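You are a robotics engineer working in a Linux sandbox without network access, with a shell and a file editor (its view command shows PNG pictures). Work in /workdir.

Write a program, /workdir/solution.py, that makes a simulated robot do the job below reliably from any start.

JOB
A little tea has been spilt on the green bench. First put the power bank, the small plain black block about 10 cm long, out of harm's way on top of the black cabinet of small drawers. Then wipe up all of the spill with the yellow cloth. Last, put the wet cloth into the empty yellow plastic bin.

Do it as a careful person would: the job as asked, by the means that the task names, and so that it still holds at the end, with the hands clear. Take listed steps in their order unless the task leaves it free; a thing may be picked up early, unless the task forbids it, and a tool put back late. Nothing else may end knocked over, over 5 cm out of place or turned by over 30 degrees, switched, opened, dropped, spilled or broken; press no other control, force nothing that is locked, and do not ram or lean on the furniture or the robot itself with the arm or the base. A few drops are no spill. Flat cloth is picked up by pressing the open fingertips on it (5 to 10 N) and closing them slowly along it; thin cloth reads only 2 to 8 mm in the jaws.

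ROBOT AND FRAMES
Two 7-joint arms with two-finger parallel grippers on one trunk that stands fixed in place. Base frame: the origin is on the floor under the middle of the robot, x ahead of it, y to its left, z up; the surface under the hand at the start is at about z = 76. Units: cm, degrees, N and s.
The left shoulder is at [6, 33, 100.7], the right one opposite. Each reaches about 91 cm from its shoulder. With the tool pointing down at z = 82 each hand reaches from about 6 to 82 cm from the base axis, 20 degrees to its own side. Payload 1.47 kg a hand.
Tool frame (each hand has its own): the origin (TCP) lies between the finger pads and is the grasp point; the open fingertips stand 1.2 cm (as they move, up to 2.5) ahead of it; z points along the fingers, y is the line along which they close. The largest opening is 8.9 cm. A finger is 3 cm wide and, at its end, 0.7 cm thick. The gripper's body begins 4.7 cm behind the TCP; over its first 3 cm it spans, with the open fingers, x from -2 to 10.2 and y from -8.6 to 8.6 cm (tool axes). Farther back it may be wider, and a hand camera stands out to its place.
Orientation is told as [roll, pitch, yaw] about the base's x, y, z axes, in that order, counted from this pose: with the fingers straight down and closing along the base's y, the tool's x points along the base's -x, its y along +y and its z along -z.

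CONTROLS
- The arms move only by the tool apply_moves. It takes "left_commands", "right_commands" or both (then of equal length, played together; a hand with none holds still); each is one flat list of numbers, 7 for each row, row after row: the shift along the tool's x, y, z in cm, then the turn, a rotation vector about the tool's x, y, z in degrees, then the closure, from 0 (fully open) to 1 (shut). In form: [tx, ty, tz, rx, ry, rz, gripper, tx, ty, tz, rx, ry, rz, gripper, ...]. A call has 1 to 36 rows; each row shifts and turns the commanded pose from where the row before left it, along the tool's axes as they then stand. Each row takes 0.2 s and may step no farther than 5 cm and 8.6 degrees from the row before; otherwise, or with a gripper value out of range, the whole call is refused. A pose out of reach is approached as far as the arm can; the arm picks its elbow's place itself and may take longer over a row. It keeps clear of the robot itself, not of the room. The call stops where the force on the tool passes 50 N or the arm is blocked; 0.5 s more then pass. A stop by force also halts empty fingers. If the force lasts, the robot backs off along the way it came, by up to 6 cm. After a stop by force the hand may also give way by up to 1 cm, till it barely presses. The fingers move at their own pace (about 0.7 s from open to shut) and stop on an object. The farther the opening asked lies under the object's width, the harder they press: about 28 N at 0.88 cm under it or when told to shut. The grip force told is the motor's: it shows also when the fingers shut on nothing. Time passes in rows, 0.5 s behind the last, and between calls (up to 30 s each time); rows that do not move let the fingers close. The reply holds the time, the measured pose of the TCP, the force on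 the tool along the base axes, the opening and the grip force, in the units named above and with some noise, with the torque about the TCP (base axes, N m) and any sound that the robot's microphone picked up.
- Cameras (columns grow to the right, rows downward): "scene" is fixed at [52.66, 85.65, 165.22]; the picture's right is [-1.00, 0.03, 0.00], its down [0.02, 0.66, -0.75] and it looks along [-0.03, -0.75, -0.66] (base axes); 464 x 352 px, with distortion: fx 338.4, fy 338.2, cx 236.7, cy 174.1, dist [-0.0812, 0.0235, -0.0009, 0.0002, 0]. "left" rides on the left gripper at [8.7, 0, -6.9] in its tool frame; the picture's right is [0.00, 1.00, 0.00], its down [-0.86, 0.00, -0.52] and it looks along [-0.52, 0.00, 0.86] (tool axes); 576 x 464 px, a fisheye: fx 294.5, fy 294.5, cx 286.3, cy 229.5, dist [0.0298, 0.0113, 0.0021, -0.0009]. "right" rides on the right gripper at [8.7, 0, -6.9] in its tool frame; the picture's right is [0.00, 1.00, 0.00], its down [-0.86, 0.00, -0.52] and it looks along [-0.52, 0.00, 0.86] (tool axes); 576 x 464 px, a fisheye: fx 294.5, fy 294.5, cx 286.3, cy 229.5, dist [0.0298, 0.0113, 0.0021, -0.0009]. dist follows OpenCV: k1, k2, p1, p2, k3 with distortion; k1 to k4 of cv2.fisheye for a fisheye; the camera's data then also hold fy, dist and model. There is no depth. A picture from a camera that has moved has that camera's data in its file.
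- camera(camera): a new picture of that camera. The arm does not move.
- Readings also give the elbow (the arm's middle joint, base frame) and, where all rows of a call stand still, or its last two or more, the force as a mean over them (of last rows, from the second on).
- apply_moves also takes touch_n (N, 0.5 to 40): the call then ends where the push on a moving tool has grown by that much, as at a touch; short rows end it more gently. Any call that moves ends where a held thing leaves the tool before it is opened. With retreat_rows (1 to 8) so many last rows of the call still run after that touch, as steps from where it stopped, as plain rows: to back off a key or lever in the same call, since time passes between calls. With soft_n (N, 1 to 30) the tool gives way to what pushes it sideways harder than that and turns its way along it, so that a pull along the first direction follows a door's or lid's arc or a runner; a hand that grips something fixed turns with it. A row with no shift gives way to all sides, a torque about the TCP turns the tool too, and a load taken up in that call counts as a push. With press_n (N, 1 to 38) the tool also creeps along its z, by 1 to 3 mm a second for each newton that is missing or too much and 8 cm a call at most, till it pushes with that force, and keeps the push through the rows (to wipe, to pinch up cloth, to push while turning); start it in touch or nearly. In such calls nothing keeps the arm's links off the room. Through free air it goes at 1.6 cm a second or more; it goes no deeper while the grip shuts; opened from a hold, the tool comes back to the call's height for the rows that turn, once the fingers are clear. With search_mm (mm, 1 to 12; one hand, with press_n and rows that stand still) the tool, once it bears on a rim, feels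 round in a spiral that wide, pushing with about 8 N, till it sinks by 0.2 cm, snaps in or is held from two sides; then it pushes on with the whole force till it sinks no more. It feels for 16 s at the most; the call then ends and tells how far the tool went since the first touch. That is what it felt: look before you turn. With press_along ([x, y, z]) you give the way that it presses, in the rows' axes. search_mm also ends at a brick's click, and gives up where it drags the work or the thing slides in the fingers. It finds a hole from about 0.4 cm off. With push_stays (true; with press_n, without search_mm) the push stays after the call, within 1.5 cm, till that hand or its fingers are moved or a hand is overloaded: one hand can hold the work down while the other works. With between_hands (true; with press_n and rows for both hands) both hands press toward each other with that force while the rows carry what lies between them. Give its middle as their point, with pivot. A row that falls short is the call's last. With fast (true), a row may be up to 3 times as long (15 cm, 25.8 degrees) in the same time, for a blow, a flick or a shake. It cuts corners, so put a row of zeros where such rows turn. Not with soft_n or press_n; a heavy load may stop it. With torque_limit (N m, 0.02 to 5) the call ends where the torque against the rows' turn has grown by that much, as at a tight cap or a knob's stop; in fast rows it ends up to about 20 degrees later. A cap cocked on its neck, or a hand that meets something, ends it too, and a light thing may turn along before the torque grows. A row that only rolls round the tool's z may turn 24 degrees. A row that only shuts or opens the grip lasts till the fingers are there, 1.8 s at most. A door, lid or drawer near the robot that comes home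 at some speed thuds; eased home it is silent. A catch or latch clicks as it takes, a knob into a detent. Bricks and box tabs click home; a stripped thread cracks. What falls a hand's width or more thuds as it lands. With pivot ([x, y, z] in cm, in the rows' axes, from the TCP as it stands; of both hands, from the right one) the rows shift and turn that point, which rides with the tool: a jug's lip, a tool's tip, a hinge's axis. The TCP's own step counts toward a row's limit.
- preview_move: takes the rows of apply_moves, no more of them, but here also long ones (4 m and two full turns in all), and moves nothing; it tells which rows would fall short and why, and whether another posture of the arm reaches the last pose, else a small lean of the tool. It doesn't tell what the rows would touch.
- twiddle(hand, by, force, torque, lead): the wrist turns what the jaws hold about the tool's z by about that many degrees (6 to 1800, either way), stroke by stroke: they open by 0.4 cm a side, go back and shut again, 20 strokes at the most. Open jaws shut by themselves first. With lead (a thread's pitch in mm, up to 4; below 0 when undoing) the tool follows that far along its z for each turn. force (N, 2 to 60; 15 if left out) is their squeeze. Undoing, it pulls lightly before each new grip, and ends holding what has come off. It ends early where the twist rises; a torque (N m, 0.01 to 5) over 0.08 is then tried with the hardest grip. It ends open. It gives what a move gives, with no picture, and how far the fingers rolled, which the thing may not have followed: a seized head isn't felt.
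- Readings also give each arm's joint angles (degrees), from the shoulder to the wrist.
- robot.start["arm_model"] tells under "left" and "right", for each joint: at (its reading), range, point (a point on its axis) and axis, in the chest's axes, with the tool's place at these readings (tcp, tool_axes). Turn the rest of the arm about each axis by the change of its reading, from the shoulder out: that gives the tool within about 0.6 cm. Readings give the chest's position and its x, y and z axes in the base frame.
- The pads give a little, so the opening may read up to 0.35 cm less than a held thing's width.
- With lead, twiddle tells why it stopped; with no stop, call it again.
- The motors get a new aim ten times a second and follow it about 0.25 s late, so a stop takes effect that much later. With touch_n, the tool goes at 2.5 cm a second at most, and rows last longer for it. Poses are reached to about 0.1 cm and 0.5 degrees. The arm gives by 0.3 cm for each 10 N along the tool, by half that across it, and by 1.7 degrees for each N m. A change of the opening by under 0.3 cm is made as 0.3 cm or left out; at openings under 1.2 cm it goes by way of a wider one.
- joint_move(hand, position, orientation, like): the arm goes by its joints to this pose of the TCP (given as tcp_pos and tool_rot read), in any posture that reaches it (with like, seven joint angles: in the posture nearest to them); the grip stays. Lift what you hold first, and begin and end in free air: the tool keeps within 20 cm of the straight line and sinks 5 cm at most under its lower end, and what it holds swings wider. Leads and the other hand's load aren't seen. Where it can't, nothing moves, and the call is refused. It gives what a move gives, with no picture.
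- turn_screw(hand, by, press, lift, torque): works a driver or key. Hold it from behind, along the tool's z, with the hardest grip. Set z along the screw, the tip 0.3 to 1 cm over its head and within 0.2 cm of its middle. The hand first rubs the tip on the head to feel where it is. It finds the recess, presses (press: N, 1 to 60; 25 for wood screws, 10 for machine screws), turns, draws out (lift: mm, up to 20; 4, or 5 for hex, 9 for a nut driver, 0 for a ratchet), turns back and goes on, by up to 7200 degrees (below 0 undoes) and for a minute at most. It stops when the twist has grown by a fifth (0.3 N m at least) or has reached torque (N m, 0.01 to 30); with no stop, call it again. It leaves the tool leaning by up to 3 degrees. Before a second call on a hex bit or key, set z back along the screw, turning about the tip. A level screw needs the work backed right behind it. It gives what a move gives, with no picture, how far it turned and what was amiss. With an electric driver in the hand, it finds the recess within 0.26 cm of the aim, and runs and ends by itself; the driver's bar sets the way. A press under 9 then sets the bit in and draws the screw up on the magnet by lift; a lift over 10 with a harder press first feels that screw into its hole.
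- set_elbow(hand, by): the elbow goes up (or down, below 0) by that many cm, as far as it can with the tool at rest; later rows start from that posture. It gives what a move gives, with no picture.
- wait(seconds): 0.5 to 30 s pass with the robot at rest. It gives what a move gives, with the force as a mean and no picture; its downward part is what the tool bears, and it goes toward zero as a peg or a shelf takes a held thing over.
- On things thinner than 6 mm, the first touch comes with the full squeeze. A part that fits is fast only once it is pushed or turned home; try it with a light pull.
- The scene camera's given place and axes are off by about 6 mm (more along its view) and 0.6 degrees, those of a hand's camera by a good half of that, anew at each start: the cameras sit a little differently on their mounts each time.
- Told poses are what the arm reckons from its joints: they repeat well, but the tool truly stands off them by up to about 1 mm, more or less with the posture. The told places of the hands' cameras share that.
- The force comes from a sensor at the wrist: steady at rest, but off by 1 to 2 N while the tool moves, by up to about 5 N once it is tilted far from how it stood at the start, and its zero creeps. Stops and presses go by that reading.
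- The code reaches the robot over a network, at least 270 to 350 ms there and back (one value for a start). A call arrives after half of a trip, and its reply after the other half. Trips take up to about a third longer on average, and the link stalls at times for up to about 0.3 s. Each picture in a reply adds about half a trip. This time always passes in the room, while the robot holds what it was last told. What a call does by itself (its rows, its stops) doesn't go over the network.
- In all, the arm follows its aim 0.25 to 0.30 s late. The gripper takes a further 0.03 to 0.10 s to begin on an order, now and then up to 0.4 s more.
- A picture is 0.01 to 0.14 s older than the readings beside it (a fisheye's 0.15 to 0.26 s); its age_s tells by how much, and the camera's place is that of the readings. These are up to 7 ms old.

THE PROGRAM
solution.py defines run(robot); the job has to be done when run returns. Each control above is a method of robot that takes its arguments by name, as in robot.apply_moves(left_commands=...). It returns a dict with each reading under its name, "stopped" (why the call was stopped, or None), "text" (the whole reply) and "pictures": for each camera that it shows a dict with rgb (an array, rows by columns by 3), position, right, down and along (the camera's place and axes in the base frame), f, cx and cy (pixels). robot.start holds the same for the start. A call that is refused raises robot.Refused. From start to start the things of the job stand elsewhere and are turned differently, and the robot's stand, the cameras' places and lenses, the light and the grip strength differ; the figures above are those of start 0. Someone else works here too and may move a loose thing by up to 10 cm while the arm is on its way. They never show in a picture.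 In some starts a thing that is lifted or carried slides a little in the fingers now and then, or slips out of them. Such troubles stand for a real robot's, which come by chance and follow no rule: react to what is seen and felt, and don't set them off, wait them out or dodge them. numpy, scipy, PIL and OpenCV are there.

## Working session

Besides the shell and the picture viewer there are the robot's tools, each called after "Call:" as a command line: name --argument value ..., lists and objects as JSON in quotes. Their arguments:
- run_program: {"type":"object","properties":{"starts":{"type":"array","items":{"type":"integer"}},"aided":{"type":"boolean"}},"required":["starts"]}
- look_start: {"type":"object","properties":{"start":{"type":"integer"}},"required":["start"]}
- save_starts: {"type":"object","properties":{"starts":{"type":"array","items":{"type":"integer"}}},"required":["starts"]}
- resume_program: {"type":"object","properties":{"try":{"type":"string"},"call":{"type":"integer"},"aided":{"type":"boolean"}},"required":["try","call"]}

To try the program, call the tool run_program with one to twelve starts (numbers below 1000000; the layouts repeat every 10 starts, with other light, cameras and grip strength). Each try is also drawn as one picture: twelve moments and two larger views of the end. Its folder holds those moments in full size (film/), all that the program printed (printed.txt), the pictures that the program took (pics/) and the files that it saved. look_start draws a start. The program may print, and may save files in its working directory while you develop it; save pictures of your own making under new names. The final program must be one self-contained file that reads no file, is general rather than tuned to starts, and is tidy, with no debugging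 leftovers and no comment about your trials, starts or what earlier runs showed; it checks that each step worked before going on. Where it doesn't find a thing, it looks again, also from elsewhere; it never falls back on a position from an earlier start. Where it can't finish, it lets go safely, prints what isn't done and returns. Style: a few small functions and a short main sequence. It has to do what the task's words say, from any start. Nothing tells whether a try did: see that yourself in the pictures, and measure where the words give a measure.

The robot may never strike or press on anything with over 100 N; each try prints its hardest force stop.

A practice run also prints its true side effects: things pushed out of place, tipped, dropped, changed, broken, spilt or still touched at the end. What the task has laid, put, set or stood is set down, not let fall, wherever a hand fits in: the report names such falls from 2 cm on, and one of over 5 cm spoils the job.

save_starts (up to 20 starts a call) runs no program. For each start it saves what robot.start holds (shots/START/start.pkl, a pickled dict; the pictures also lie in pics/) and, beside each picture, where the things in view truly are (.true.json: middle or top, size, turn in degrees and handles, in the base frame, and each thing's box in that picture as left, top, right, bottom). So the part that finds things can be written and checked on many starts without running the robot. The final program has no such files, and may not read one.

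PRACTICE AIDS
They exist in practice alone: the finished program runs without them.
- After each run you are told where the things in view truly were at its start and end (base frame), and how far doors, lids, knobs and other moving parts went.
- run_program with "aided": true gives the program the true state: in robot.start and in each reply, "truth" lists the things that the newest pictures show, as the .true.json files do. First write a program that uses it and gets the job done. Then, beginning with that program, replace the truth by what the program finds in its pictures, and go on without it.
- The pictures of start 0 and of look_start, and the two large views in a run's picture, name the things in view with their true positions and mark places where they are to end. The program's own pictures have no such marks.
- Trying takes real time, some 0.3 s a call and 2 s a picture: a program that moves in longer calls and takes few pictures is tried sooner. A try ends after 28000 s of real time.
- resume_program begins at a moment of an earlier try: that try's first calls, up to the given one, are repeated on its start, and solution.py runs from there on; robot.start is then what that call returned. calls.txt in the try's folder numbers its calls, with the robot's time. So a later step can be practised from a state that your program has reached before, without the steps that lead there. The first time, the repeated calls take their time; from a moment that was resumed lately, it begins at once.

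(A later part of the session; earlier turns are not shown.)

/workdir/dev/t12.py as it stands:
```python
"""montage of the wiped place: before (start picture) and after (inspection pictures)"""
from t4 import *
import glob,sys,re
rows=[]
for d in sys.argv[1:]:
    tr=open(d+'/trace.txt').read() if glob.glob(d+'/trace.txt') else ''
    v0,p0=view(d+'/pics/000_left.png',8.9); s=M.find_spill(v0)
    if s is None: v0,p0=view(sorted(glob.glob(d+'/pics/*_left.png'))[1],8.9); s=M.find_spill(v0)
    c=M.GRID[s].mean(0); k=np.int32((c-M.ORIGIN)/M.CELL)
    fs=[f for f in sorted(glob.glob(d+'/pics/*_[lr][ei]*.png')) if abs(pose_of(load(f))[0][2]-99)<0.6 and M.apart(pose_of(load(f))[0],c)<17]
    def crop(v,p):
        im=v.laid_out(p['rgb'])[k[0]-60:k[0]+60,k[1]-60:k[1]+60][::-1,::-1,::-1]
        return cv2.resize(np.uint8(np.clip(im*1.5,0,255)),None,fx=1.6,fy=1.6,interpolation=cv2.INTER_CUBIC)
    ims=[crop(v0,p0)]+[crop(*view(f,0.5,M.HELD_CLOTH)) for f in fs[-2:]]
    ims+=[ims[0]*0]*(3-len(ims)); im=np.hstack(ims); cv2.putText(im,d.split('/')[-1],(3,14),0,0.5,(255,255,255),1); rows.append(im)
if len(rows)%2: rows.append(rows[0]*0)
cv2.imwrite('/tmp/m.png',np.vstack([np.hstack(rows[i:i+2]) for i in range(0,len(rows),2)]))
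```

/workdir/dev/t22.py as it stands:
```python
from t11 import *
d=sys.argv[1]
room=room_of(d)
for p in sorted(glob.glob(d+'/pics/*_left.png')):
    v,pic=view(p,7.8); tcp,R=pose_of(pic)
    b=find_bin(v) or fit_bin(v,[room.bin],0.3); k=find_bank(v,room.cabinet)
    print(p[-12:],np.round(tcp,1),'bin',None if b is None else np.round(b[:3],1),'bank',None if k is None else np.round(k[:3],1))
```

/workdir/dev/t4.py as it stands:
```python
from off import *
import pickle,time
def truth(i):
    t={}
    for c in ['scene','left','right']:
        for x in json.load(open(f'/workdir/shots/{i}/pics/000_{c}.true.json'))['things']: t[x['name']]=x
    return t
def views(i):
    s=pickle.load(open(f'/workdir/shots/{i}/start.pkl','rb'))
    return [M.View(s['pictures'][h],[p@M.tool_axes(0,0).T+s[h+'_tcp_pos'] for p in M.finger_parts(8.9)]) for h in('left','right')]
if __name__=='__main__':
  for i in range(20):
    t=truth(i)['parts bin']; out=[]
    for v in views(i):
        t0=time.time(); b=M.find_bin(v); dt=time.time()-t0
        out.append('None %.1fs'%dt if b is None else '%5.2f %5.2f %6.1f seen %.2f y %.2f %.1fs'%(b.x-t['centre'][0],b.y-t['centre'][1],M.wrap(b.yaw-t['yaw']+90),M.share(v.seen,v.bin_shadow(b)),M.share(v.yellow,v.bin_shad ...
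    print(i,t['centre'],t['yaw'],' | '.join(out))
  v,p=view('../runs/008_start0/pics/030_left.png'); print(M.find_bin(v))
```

View /tmp/spill035.png

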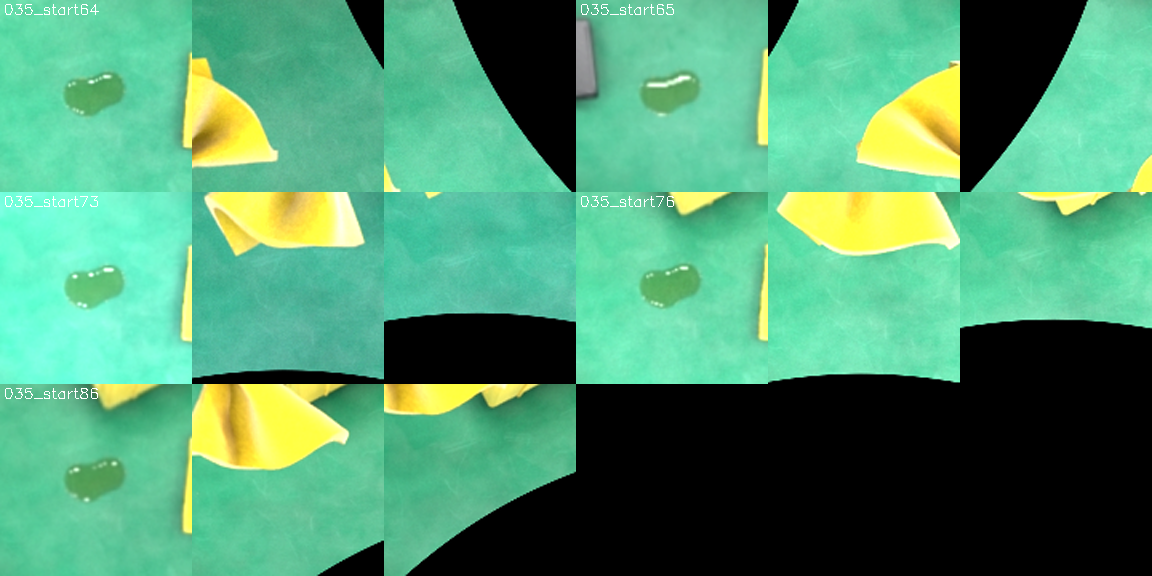

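Call:
run_program --starts '[67,68,69,70,71]'

```text
start 67: the program ran to its end; ended at 317 s after 123 calls; force stops 0; side effects: none; picture: runs/036_start67/film.png
truly, at the start (base frame, cm): power bank middle [57.2, 9.9, 77.1], turned -154.0 degrees; parts cabinet top top [88.5, -7.0, 106.0], turned -90.0 degrees; microfibre cloth middle [39.4, -7.3, 76.3], its own corners [[33.5, -1.0, 76.5], [33.4, -12.6, 76.5], [44.9, -13.5, 76.3], [45.1, -1.8, 76.3]], 100% lying open; parts bin middle [59.5, -18.4, 82.2], turned 80.0 degrees
truly, at the end (base frame, cm): power bank middle [87.8, 5.8, 107.1], turned 164.0 degrees; parts cabinet top top [88.5, -7.0, 106.0], turned -90.0 degrees; microfibre cloth middle [60.8, -19.3, 77.4], its own corners [[55.7, -14.3, 76.9], [56.4, -22.8, 76.8], [66.0, -21.3, 76.7], [66.7, -16.6, 76.7]], 62% lying open; parts bin middle [59.5, -18.4, 82.3], turned 80.0 degrees; teal scrap pail middle [41.4, 42.4, 81.3], turned -90.0 degrees
truly, parts that move: top left parts cabinet drawer slides from 0 (shut) to 125 (open) mm: 0 at the start, 0 to 0 on the way, 0 at the end; third left parts cabinet drawer slides from 0 (shut) to 125 (open) mm: 0 at the start, 0 to 0 on the way, 0 at the end; second left parts cabinet drawer slides from 0 (shut) to 125 (open) mm: 0 at the start, 0 to 0 on the way, 0 at the end; bottom left parts cabinet drawer slides from 0 (shut) to 125 (open) mm: 0 at the start, 0 to 0 on the way, 0 at the end; third second parts cabinet drawer slides from 0 (shut) to 125 (open) mm: 0 at the start, 0 to 0 on the way, 0 at the end; second second parts cabinet drawer slides from 0 (shut) to 125 (open) mm: 0 at the start, 0 to 0 on the way, 0 at the end; bottom second parts cabinet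 drawer slides from 0 (shut) to 125 (open) mm: 0 at the start, 0 to 0 on the way, 0 at the end; top second parts cabinet drawer slides from 0 (shut) to 125 (open) mm: 0 at the start, 0 to 0 on the way, 0 at the end
trouble: the power bank is not between the fingers
trouble: the left hand has lost its load
The job is done.

start 68: the program ran to its end; ended at 305 s after 116 calls; force stops 0; side effects: none; picture: runs/036_start68/film.png
truly, at the start (base frame, cm): power bank middle [68.6, 24.6, 77.1], turned -30.0 degrees; parts cabinet top top [83.5, -2.0, 106.0], turned -90.0 degrees; microfibre cloth middle [34.4, -2.3, 76.3], its own corners [[28.5, 4.0, 76.5], [28.4, -7.6, 76.5], [39.9, -8.5, 76.3], [40.1, 3.2, 76.3]], 100% lying open; parts bin middle [60.4, -14.5, 82.2], turned -1.0 degrees
truly, at the end (base frame, cm): power bank middle [83.3, -1.6, 107.1], turned -16.0 degrees; parts cabinet top top [83.5, -2.0, 106.0], turned -90.0 degrees; microfibre cloth middle [60.1, -16.4, 77.5], its own corners [[57.2, -22.2, 76.7], [62.9, -21.1, 76.7], [64.6, -10.9, 76.8], [56.0, -13.6, 76.7]], 56% lying open; parts bin middle [60.4, -14.5, 82.3], turned -1.0 degrees; tea bottle cap middle [43.3, 60.7, 93.3], turned -162.0 degrees; used blue glove middle [36.7, 47.0, 81.3]; teal scrap pail middle [36.4, 47.4, 81.3], turned -90.0 degrees; tea bottle middle [43.3, 60.7, 85.0], turned -162.0 degrees
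truly, parts that move: top left parts cabinet drawer slides from 0 (shut) to 125 (open) mm: 0 at the start, 0 to 0 on the way, 0 at the end; top second parts cabinet drawer slides from 0 (shut) to 125 (open) mm: 0 at the start, 0 to 0 on the way, 0 at the end; second left parts cabinet drawer slides from 0 (shut) to 125 (open) mm: 0 at the start, 0 to 0 on the way, 0 at the end; second second parts cabinet drawer slides from 0 (shut) to 125 (open) mm: 0 at the start, 0 to 0 on the way, 0 at the end; top third parts cabinet drawer slides from 0 (shut) to 125 (open) mm: 0 at the start, 0 to 0 on the way, 0 at the end; third left parts cabinet drawer slides from 0 (shut) to 125 (open) mm: 0 at the start, 0 to 0 on the way, 0 at the end; bottom left parts cabinet drawer slides from 0 (shut) to 125 (open) mm: 0 at the start, 0 to 0 on the way, 0 at the end; third second parts cabinet drawer slides from 0 (shut) to 125 (open) mm: 0 at the start, 0 to 0 on the way, 0 at the end
trouble: the left hand has lost its load
The job is done.

start 69: the program ran to its end; ended at 260 s after 100 calls; force stops 0; side effects: none; picture: runs/036_start69/film.png
truly, at the start (base frame, cm): power bank middle [51.4, 12.2, 77.1], turned 136.0 degrees; parts cabinet top top [83.5, 3.0, 106.0], turned -90.0 degrees; microfibre cloth middle [34.4, 2.7, 76.3], its own corners [[28.5, 9.0, 76.5], [28.4, -2.6, 76.5], [39.9, -3.5, 76.3], [40.1, 8.2, 76.3]], 100% lying open; parts bin middle [59.7, -4.6, 82.2], turned 92.0 degrees
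truly, at the end (base frame, cm): power bank middle [83.4, 3.1, 107.1], turned 166.0 degrees; parts cabinet top top [83.5, 3.0, 106.0], turned -90.0 degrees; microfibre cloth middle [58.3, -4.6, 77.3], its own corners [[63.6, 0.1, 76.8], [53.4, -2.5, 76.6], [52.0, -8.1, 76.7], [62.7, -9.9, 76.7]], 68% lying open; parts bin middle [59.7, -4.6, 82.3], turned 92.0 degrees; tea bottle cap middle [43.3, 65.7, 93.3], turned -162.0 degrees; used blue glove middle [36.7, 52.0, 81.3]; teal scrap pail middle [36.4, 52.4, 81.3], turned -90.0 degrees; tea bottle middle [43.3, 65.7, 85.0], turned -162.0 degrees; earphone cord middle [36.1, 41.2, 76.1]
truly, parts that move: top left parts cabinet drawer slides from 0 (shut) to 125 (open) mm: 0 at the start, 0 to 0 on the way, 0 at the end; top second parts cabinet drawer slides from 0 (shut) to 125 (open) mm: 0 at the start, 0 to 0 on the way, 0 at the end; second left parts cabinet drawer slides from 0 (shut) to 125 (open) mm: 0 at the start, 0 to 0 on the way, 0 at the end; top third parts cabinet drawer slides from 0 (shut) to 125 (open) mm: 0 at the start, 0 to 0 on the way, 0 at the end; second second parts cabinet drawer slides from 0 (shut) to 125 (open) mm: 0 at the start, 0 to 0 on the way, 0 at the end; third second parts cabinet drawer slides from 0 (shut) to 125 (open) mm: 0 at the start, 0 to 0 on the way, 0 at the end; third left parts cabinet drawer slides from 0 (shut) to 125 (open) mm: 0 at the start, 0 to 0 on the way, 0 at the end; bottom second parts cabinet drawer slides from 0 (shut) to 125 (open) mm: 0 at the start, 0 to 0 on the way, 0 at the end
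The job is done.

start 70: the program ran to its end; ended at 264 s after 96 calls; force stops 0; side effects: none; picture: runs/036_start70/film.png
truly, at the start (base frame, cm): power bank middle [53.7, 35.0, 77.1], turned 107.0 degrees; parts cabinet top top [83.5, 3.0, 106.0], turned -90.0 degrees; microfibre cloth middle [34.4, 2.7, 76.3], its own corners [[28.5, 9.0, 76.5], [28.4, -2.6, 76.5], [39.9, -3.5, 76.3], [40.1, 8.2, 76.3]], 100% lying open; parts bin middle [60.7, -2.5, 82.2], turned 38.0 degrees
truly, at the end (base frame, cm): power bank middle [83.2, 3.4, 107.1], turned 165.0 degrees; parts cabinet top top [83.5, 3.0, 106.0], turned -90.0 degrees; microfibre cloth middle [61.4, -3.7, 77.4], its own corners [[54.3, -2.0, 76.8], [62.5, -8.9, 76.6], [67.8, -5.7, 76.9], [63.1, 2.6, 76.7]], 64% lying open; parts bin middle [60.7, -2.5, 82.3], turned 38.0 degrees; tea bottle cap middle [43.3, 65.7, 93.3], turned -162.0 degrees; used blue glove middle [36.7, 52.0, 81.3]; teal scrap pail middle [36.4, 52.4, 81.3], turned -90.0 degrees; tea bottle middle [43.3, 65.7, 85.0], turned -162.0 degrees; earphone cord middle [36.1, 41.2, 76.1]
truly, parts that move: top left parts cabinet drawer slides from 0 (shut) to 125 (open) mm: 0 at the start, 0 to 0 on the way, 0 at the end; top second parts cabinet drawer slides from 0 (shut) to 125 (open) mm: 0 at the start, 0 to 0 on the way, 0 at the end; second left parts cabinet drawer slides from 0 (shut) to 125 (open) mm: 0 at the start, 0 to 0 on the way, 0 at the end; top third parts cabinet drawer slides from 0 (shut) to 125 (open) mm: 0 at the start, 0 to 0 on the way, 0 at the end; second second parts cabinet drawer slides from 0 (shut) to 125 (open) mm: 0 at the start, 0 to 0 on the way, 0 at the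 end; third left parts cabinet drawer slides from 0 (shut) to 125 (open) mm: 0 at the start, 0 to 0 on the way, 0 at the end; bottom left parts cabinet drawer slides from 0 (shut) to 125 (open) mm: 0 at the start, 0 to 0 on the way, 0 at the end; third second parts cabinet drawer slides from 0 (shut) to 125 (open) mm: 0 at the start, 0 to 0 on the way, 0 at the end
The job is done.

start 71: the program ran to its end; ended at 391 s after 146 calls; force stops 0; side effects: power bank tipped; picture: runs/036_start71/film.png
truly, at the start (base frame, cm): power bank middle [48.5, 15.8, 77.1], turned -71.0 degrees; parts cabinet top top [83.5, -2.0, 106.0], turned -90.0 degrees; microfibre cloth middle [34.4, -2.3, 76.3], its own corners [[28.5, 4.0, 76.5], [28.4, -7.6, 76.5], [39.9, -8.5, 76.3], [40.1, 3.2, 76.3]], 100% lying open; parts bin middle [59.2, -15.8, 82.2], turned 170.0 degrees
truly, at the end (base frame, cm): power bank middle [83.5, -1.0, 107.1], turned -15.0 degrees; parts cabinet top top [83.5, -2.0, 106.0], turned -90.0 degrees; microfibre cloth middle [58.6, -14.8, 77.4], its own corners [[58.2, -8.4, 76.7], [58.9, -19.9, 77.0], [62.3, -20.8, 76.9], [62.7, -10.7, 76.7]], 57% lying open; parts bin middle [59.2, -15.8, 82.3], turned 170.0 degrees; used blue glove middle [36.7, 47.0, 81.3]; teal scrap pail middle [36.4, 47.4, 81.3], turned -90.0 degrees
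truly, parts that move: top left parts cabinet drawer slides from 0 (shut) to 125 (open) mm: 0 at the start, 0 to 0 on the way, 0 at the end; top second parts cabinet drawer slides from 0 (shut) to 125 (open) mm: 0 at the start, 0 to 0 on the way, 0 at the end; second left parts cabinet drawer slides from 0 (shut) to 125 (open) mm: 0 at the start, 0 to 0 on the way, 0 at the end; second second parts cabinet drawer slides from 0 (shut) to 125 (open) mm: 0 at the start, 0 to 0 on the way, 0 at the end; top third parts cabinet drawer slides from 0 (shut) to 125 (open) mm: 0 at the start, 0 to 0 on the way, 0 at the end; third left parts cabinet drawer slides from 0 (shut) to 125 (open) mm: 0 at the start, 0 to 0 on the way, 0 at the end; bottom left parts cabinet drawer slides from 0 (shut) to 125 (open) mm: 0 at the start, 0 to 0 on the way, 0 at the end; third second parts cabinet drawer slides from 0 (shut) to 125 (open) mm: 0 at the start, 0 to 0 on the way, 0 at the end
trouble: the power bank is not between the fingers
trouble: the left hand has lost its load
trouble: there is no room to take the power bank
The job is done.
```

```bash
cd /workdir/dev && python3 t12.py ../runs/036_start* && cp /tmp/m.png /tmp/spill036.png; awk '{printf "%s:%s:%s ", $1,$2,substr($4,1,1)}' ../runs/036_start71/calls.txt | cut -c1-1100; echo; python3 t22.py ../runs/036_start71 | sed 's/ bin .* bank/ bank/'
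```

```text
1:4.6:a 2:12.7:a 3:13.0:c 4:17.9:a 5:19.4:a 6:19.7:c 7:25.0:a 8:25.4:c 9:27.3:a 10:28.9:a 11:31.8:a 12:32.1:c 13:37.1:a 14:38.8:a 15:43.0:a 16:43.3:c 17:48.6:a 18:49.0:c 19:50.9:a 20:52.5:a 21:55.5:a 22:55.9:c 23:59.4:a 24:61.0:a 25:63.6:a 26:66.9:a 27:68.6:a 28:70.6:a 29:73.2:a 30:74.8:a 31:78.1:a 32:79.8:a 33:83.3:a 34:83.7:c 35:86.7:a 36:87.8:j 37:90.4:j 38:90.7:c 39:93.0:a 40:94.6:a 41:97.7:a 42:98.0:c 43:101.5:a 44:103.1:a 45:105.2:a 46:108.6:j 47:111.0:a 48:112.7:a 49:114.6:a 50:114.9:c 51:118.1:a 52:118.4:c 53:121.6:a 54:125.1:a 55:125.4:c 56:134.4:a 57:134.8:c 58:137.4:a 59:137.8:c 60:141.1:a 61:152.5:a 62:158.1:a 63:159.5:a 64:162.3:a 65:168.9:a 66:173.5:a 67:175.7:a 68:180.2:a 69:180.5:c 70:183.7:a 71:187.5:j 72:189.9:j 73:190.2:c 74:192.3:a 75:193.9:a 76:196.9:a 77:197.2:c 78:200.7:a 79:202.3:a 80:204.4:a 81:207.6:j 82:211.0:a 83:214.5:a 84:217.1:a 85:218.8:a 86:220.6:a 87:220.9:c 88:223.4:a 89:229.2:a 90:233.9:a 91:234.2:c 92:239.8:a 93:240.1:c 94:245.1:a 95:245.4:c 96:250.5:a 97:250.8:c 98:252.7:a 99:254.4:a 100:257.5:a 101:257.8:c 102:259.8:a 103:268.3:a 104:270.7:a 105

000_left.png [ 29.1  13.3 128.6] bank [ 48.8  15.4 108.9]
004_left.png [ 49.9  18.2 118. ] bank [ 48.3  16.2 110.5]
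008_left.png [ 49.9  18.2 118. ] bank [ 48.2  16.4 108.9]
011_left.png [48.2 16.4 87. ] bank [ 49.1  16.1 108.9]
016_left.png [49.  16.3 79. ] bank [ 56.7  10.8 -75. ]
022_left.png [ 49.8  18.2 117.9] bank [ 56.   11.2 107.4]
025_left.png [56.  11.4 87. ] bank [ 56.6  11.  107.4]
030_left.png [56.6 11.1 79. ] bank [ 56.7  10.8 108.9]
046_left.png [ 49.8  18.  118. ] bank [ 57.9  12.6 155.5]
051_left.png [57.3 12.9 86.7] bank [ 57.8  12.9 157.1]
056_left.png [57.4 13.2 78.7] bank [ 57.8  12.9 157.1]
067_left.png [7.920e+01 1.000e-01 1.132e+02] bank None
069_left.png [ 74.4   1.4 113.4] bank None
073_left.png [ 49.9  18.1 118. ] bank [ 64.2   4.3 180. ]
076_left.png [66.2  4.5 87. ] bank [ 64.5   3.4 184.7]
078_left.png [66.2  4.5 88. ] bank [ 64.5   3.3 184.7]
091_left.png [ 49.8  18.2 118. ] bank [ 64.1  14.6 172.9]
096_left.png [63.4 14.8 86.7] bank [ 63.8  14.8 172.9]
101_left.png [63.2 15.  78.8] bank [ 63.8  14.8 172.9]
113_left.png [7.920e+01 1.000e-01 1.132e+02] bank None
```

View /tmp/spill036.png

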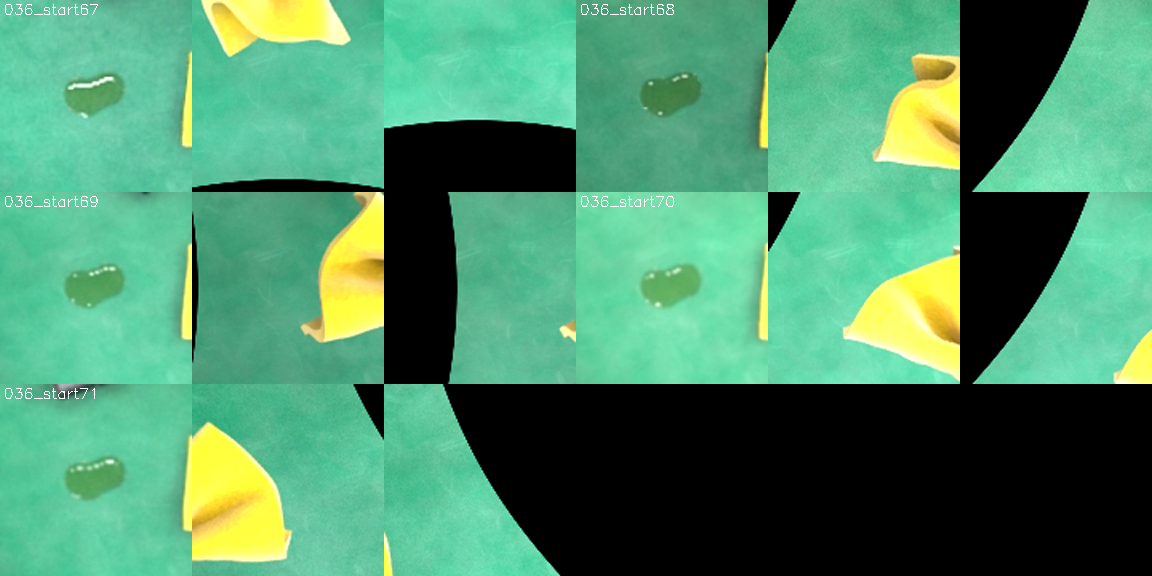

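View /workdir/runs/036_start71/film.png

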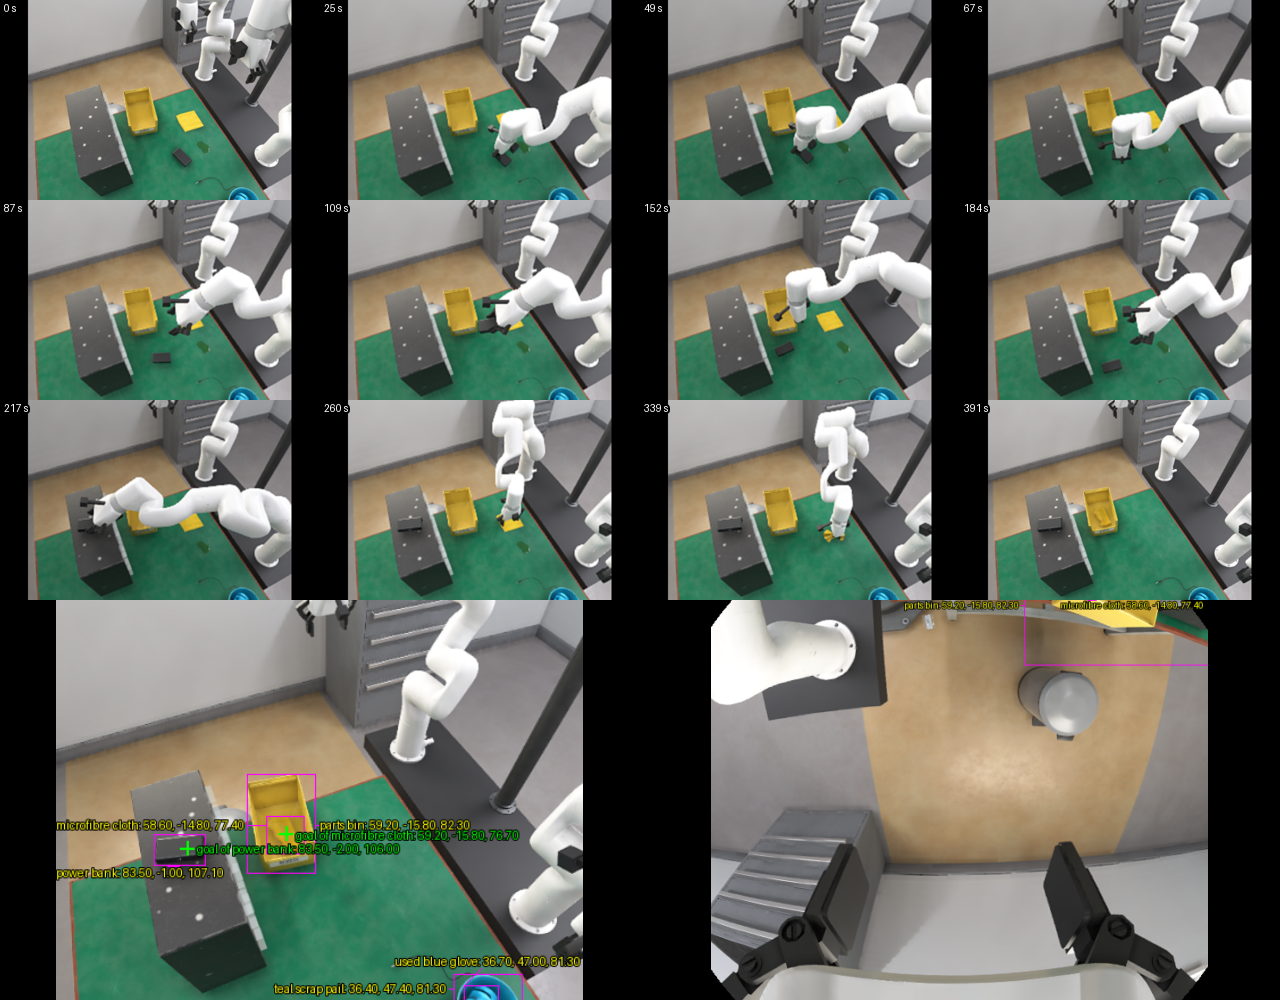

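```bash
cd /workdir && python3 - <<'EOF'
import cv2,numpy as np
P='runs/036_start71/pics/'
ims=[]
for n in ('051','056','030','096','101','076'):
    im=cv2.imread(P+n+'_left.png').astype(np.float32)/255
    im=(im**0.6*255).astype(np.uint8); cv2.putText(im,n,(5,20),0,0.7,(0,0,255),2); ims.append(im)
cv2.imwrite('/tmp/m.png',np.vstack([np.hstack(ims[:3]),np.hstack(ims[3:])]))
EOF
cmp solution.py runs/036_start71/solution.py && cmp solution.py runs/035_start76/solution.py && echo "solution.py is the file that ran"; grep -n -i "pickle\|open(\|truth\|trace\|start [0-9]" solution.py; grep -h -c "lost its load" runs/03[56]_start*/printed.txt | tr '\n' ' '; for d in runs/036_start67 runs/036_start68 runs/035_start64; do echo; echo $d; (cd dev; python3 t22.py ../$d | sed 's/ bin .* bank/ bank/' | head -16); done
```

```text
solution.py is the file that ran
0 0 0 0 0 1 1 0 0 1 
runs/036_start67
000_left.png [ 29.5  12.4 128.8] bank None
004_left.png [ 49.8  18.  118. ] bank [57.3 10.2 26.8]
008_left.png [ 49.8  18.  118. ] bank [57.3 10.3 26.8]
011_left.png [57.2 10.3 87. ] bank [ 57.1  10.1 204.5]
016_left.png [57.  10.  79.7] bank None
022_left.png [ 49.8  18.  117.9] bank [ 53.8   6.2 202.1]
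025_left.png [53.6  6.1 87. ] bank [53.4  5.9 23.7]
030_left.png [53.3  5.8 79. ] bank [53.8  6.1 25.3]
047_left.png [ 5.18e+01 -1.00e-01  1.18e+02] bank [ 56.1   6.3 151.6]
052_left.png [55.5  6.6 86.7] bank [ 55.8   6.3 153.2]
057_left.png [55.2  6.5 78.7] bank [ 55.9   6.2 152.4]
069_left.png [ 51.9  -0.  118. ] bank [ 59.9   6.3 155.5]
074_left.png [59.3  6.6 86.7] bank [ 59.6   6.2 155.5]
079_left.png [59.   6.4 78.7] bank None
092_left.png [ 83.8   6.9 113.2] bank None

runs/036_start68
000_left.png [ 35.4  17.  126.1] bank [ 68.9  24.2 153.9]
004_left.png [ 50.1  17.9 118. ] bank [ 69.1  24.9 151.6]
008_left.png [ 54.   33.9 117.9] bank [ 68.9  24.8 150.8]
011_left.png [68.7 24.7 87.4] bank [ 68.9  24.7 150.8]
016_left.png [68.6 24.8 79.3] bank [ 68.6  24.8 150. ]
032_left.png [ 54.   34.1 117.9] bank [ 66.2  26.2 173.7]
037_left.png [65.8 26.2 86.8] bank [65.9 26.3 -7.1]
042_left.png [65.5 26.2 78.8] bank None
052_left.png [ 80.   -0.6 113.1] bank None
055_left.png [ 75.1   0.6 113.3] bank None
059_left.png [ 54.3  34.  118.1] bank [ 66.2  26.3 172.9]
064_left.png [65.8 26.3 86.8] bank [ 66.   26.4 173.7]
069_left.png [65.5 26.5 78.8] bank None
082_left.png [ 79.9  -0.7 113.3] bank None

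runs/035_start64
000_left.png [ 36.   15.6 122. ] bank [54.5 19.6 44.2]
004_left.png [ 49.9  17.9 118. ] bank [54.9 20.4 45. ]
008_left.png [ 50.   17.9 118. ] bank [54.9 20.4 45. ]
011_left.png [55.  20.3 87.1] bank [ 54.5  20.1 225. ]
016_left.png [54.7 19.9 79.7] bank [61.7 22.1 42.6]
021_left.png [ 50.1  18.  118.1] bank [62.  22.3 40.3]
024_left.png [62.2 22.2 86.9] bank [ 61.5  22.  220.3]
029_left.png [61.6 21.9 79. ] bank [61.4 21.8 42.6]
046_left.png [ 50.1  18.  118. ] bank [ 64.5  22.3 170.5]
051_left.png [63.9 22.3 86.7] bank [ 63.8  22.2 170.5]
056_left.png [63.3 22.3 78.8] bank None
069_left.png [ 79.9  -0.4 113.3] bank None
```

View /tmp/m.png

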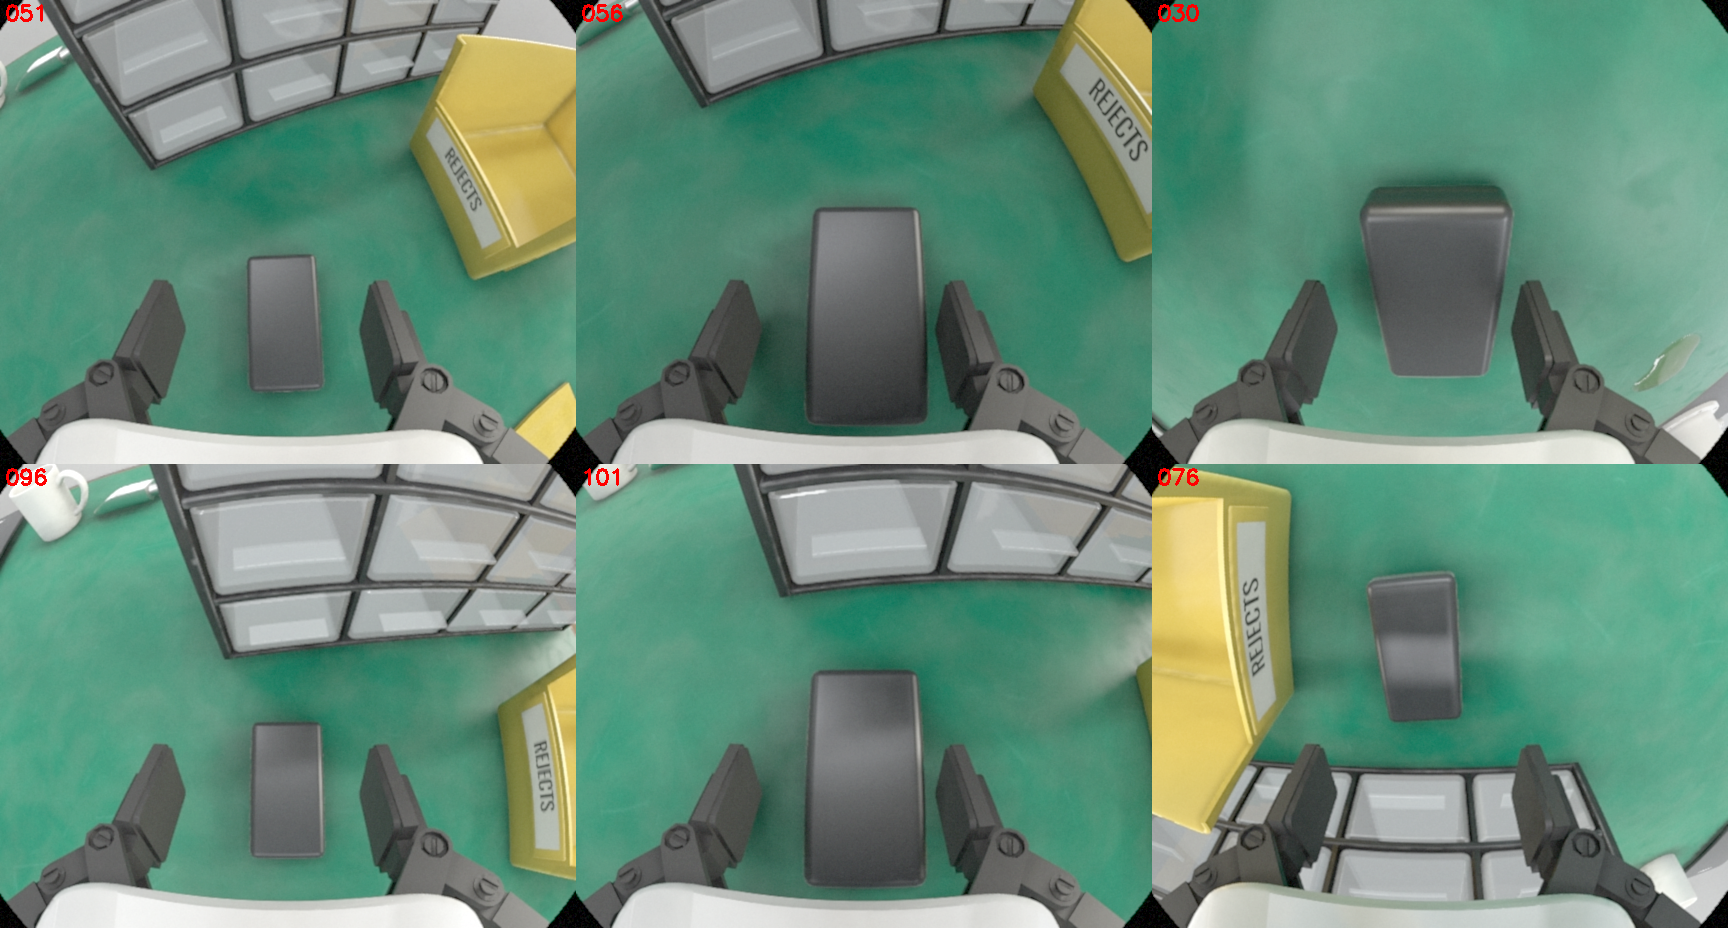

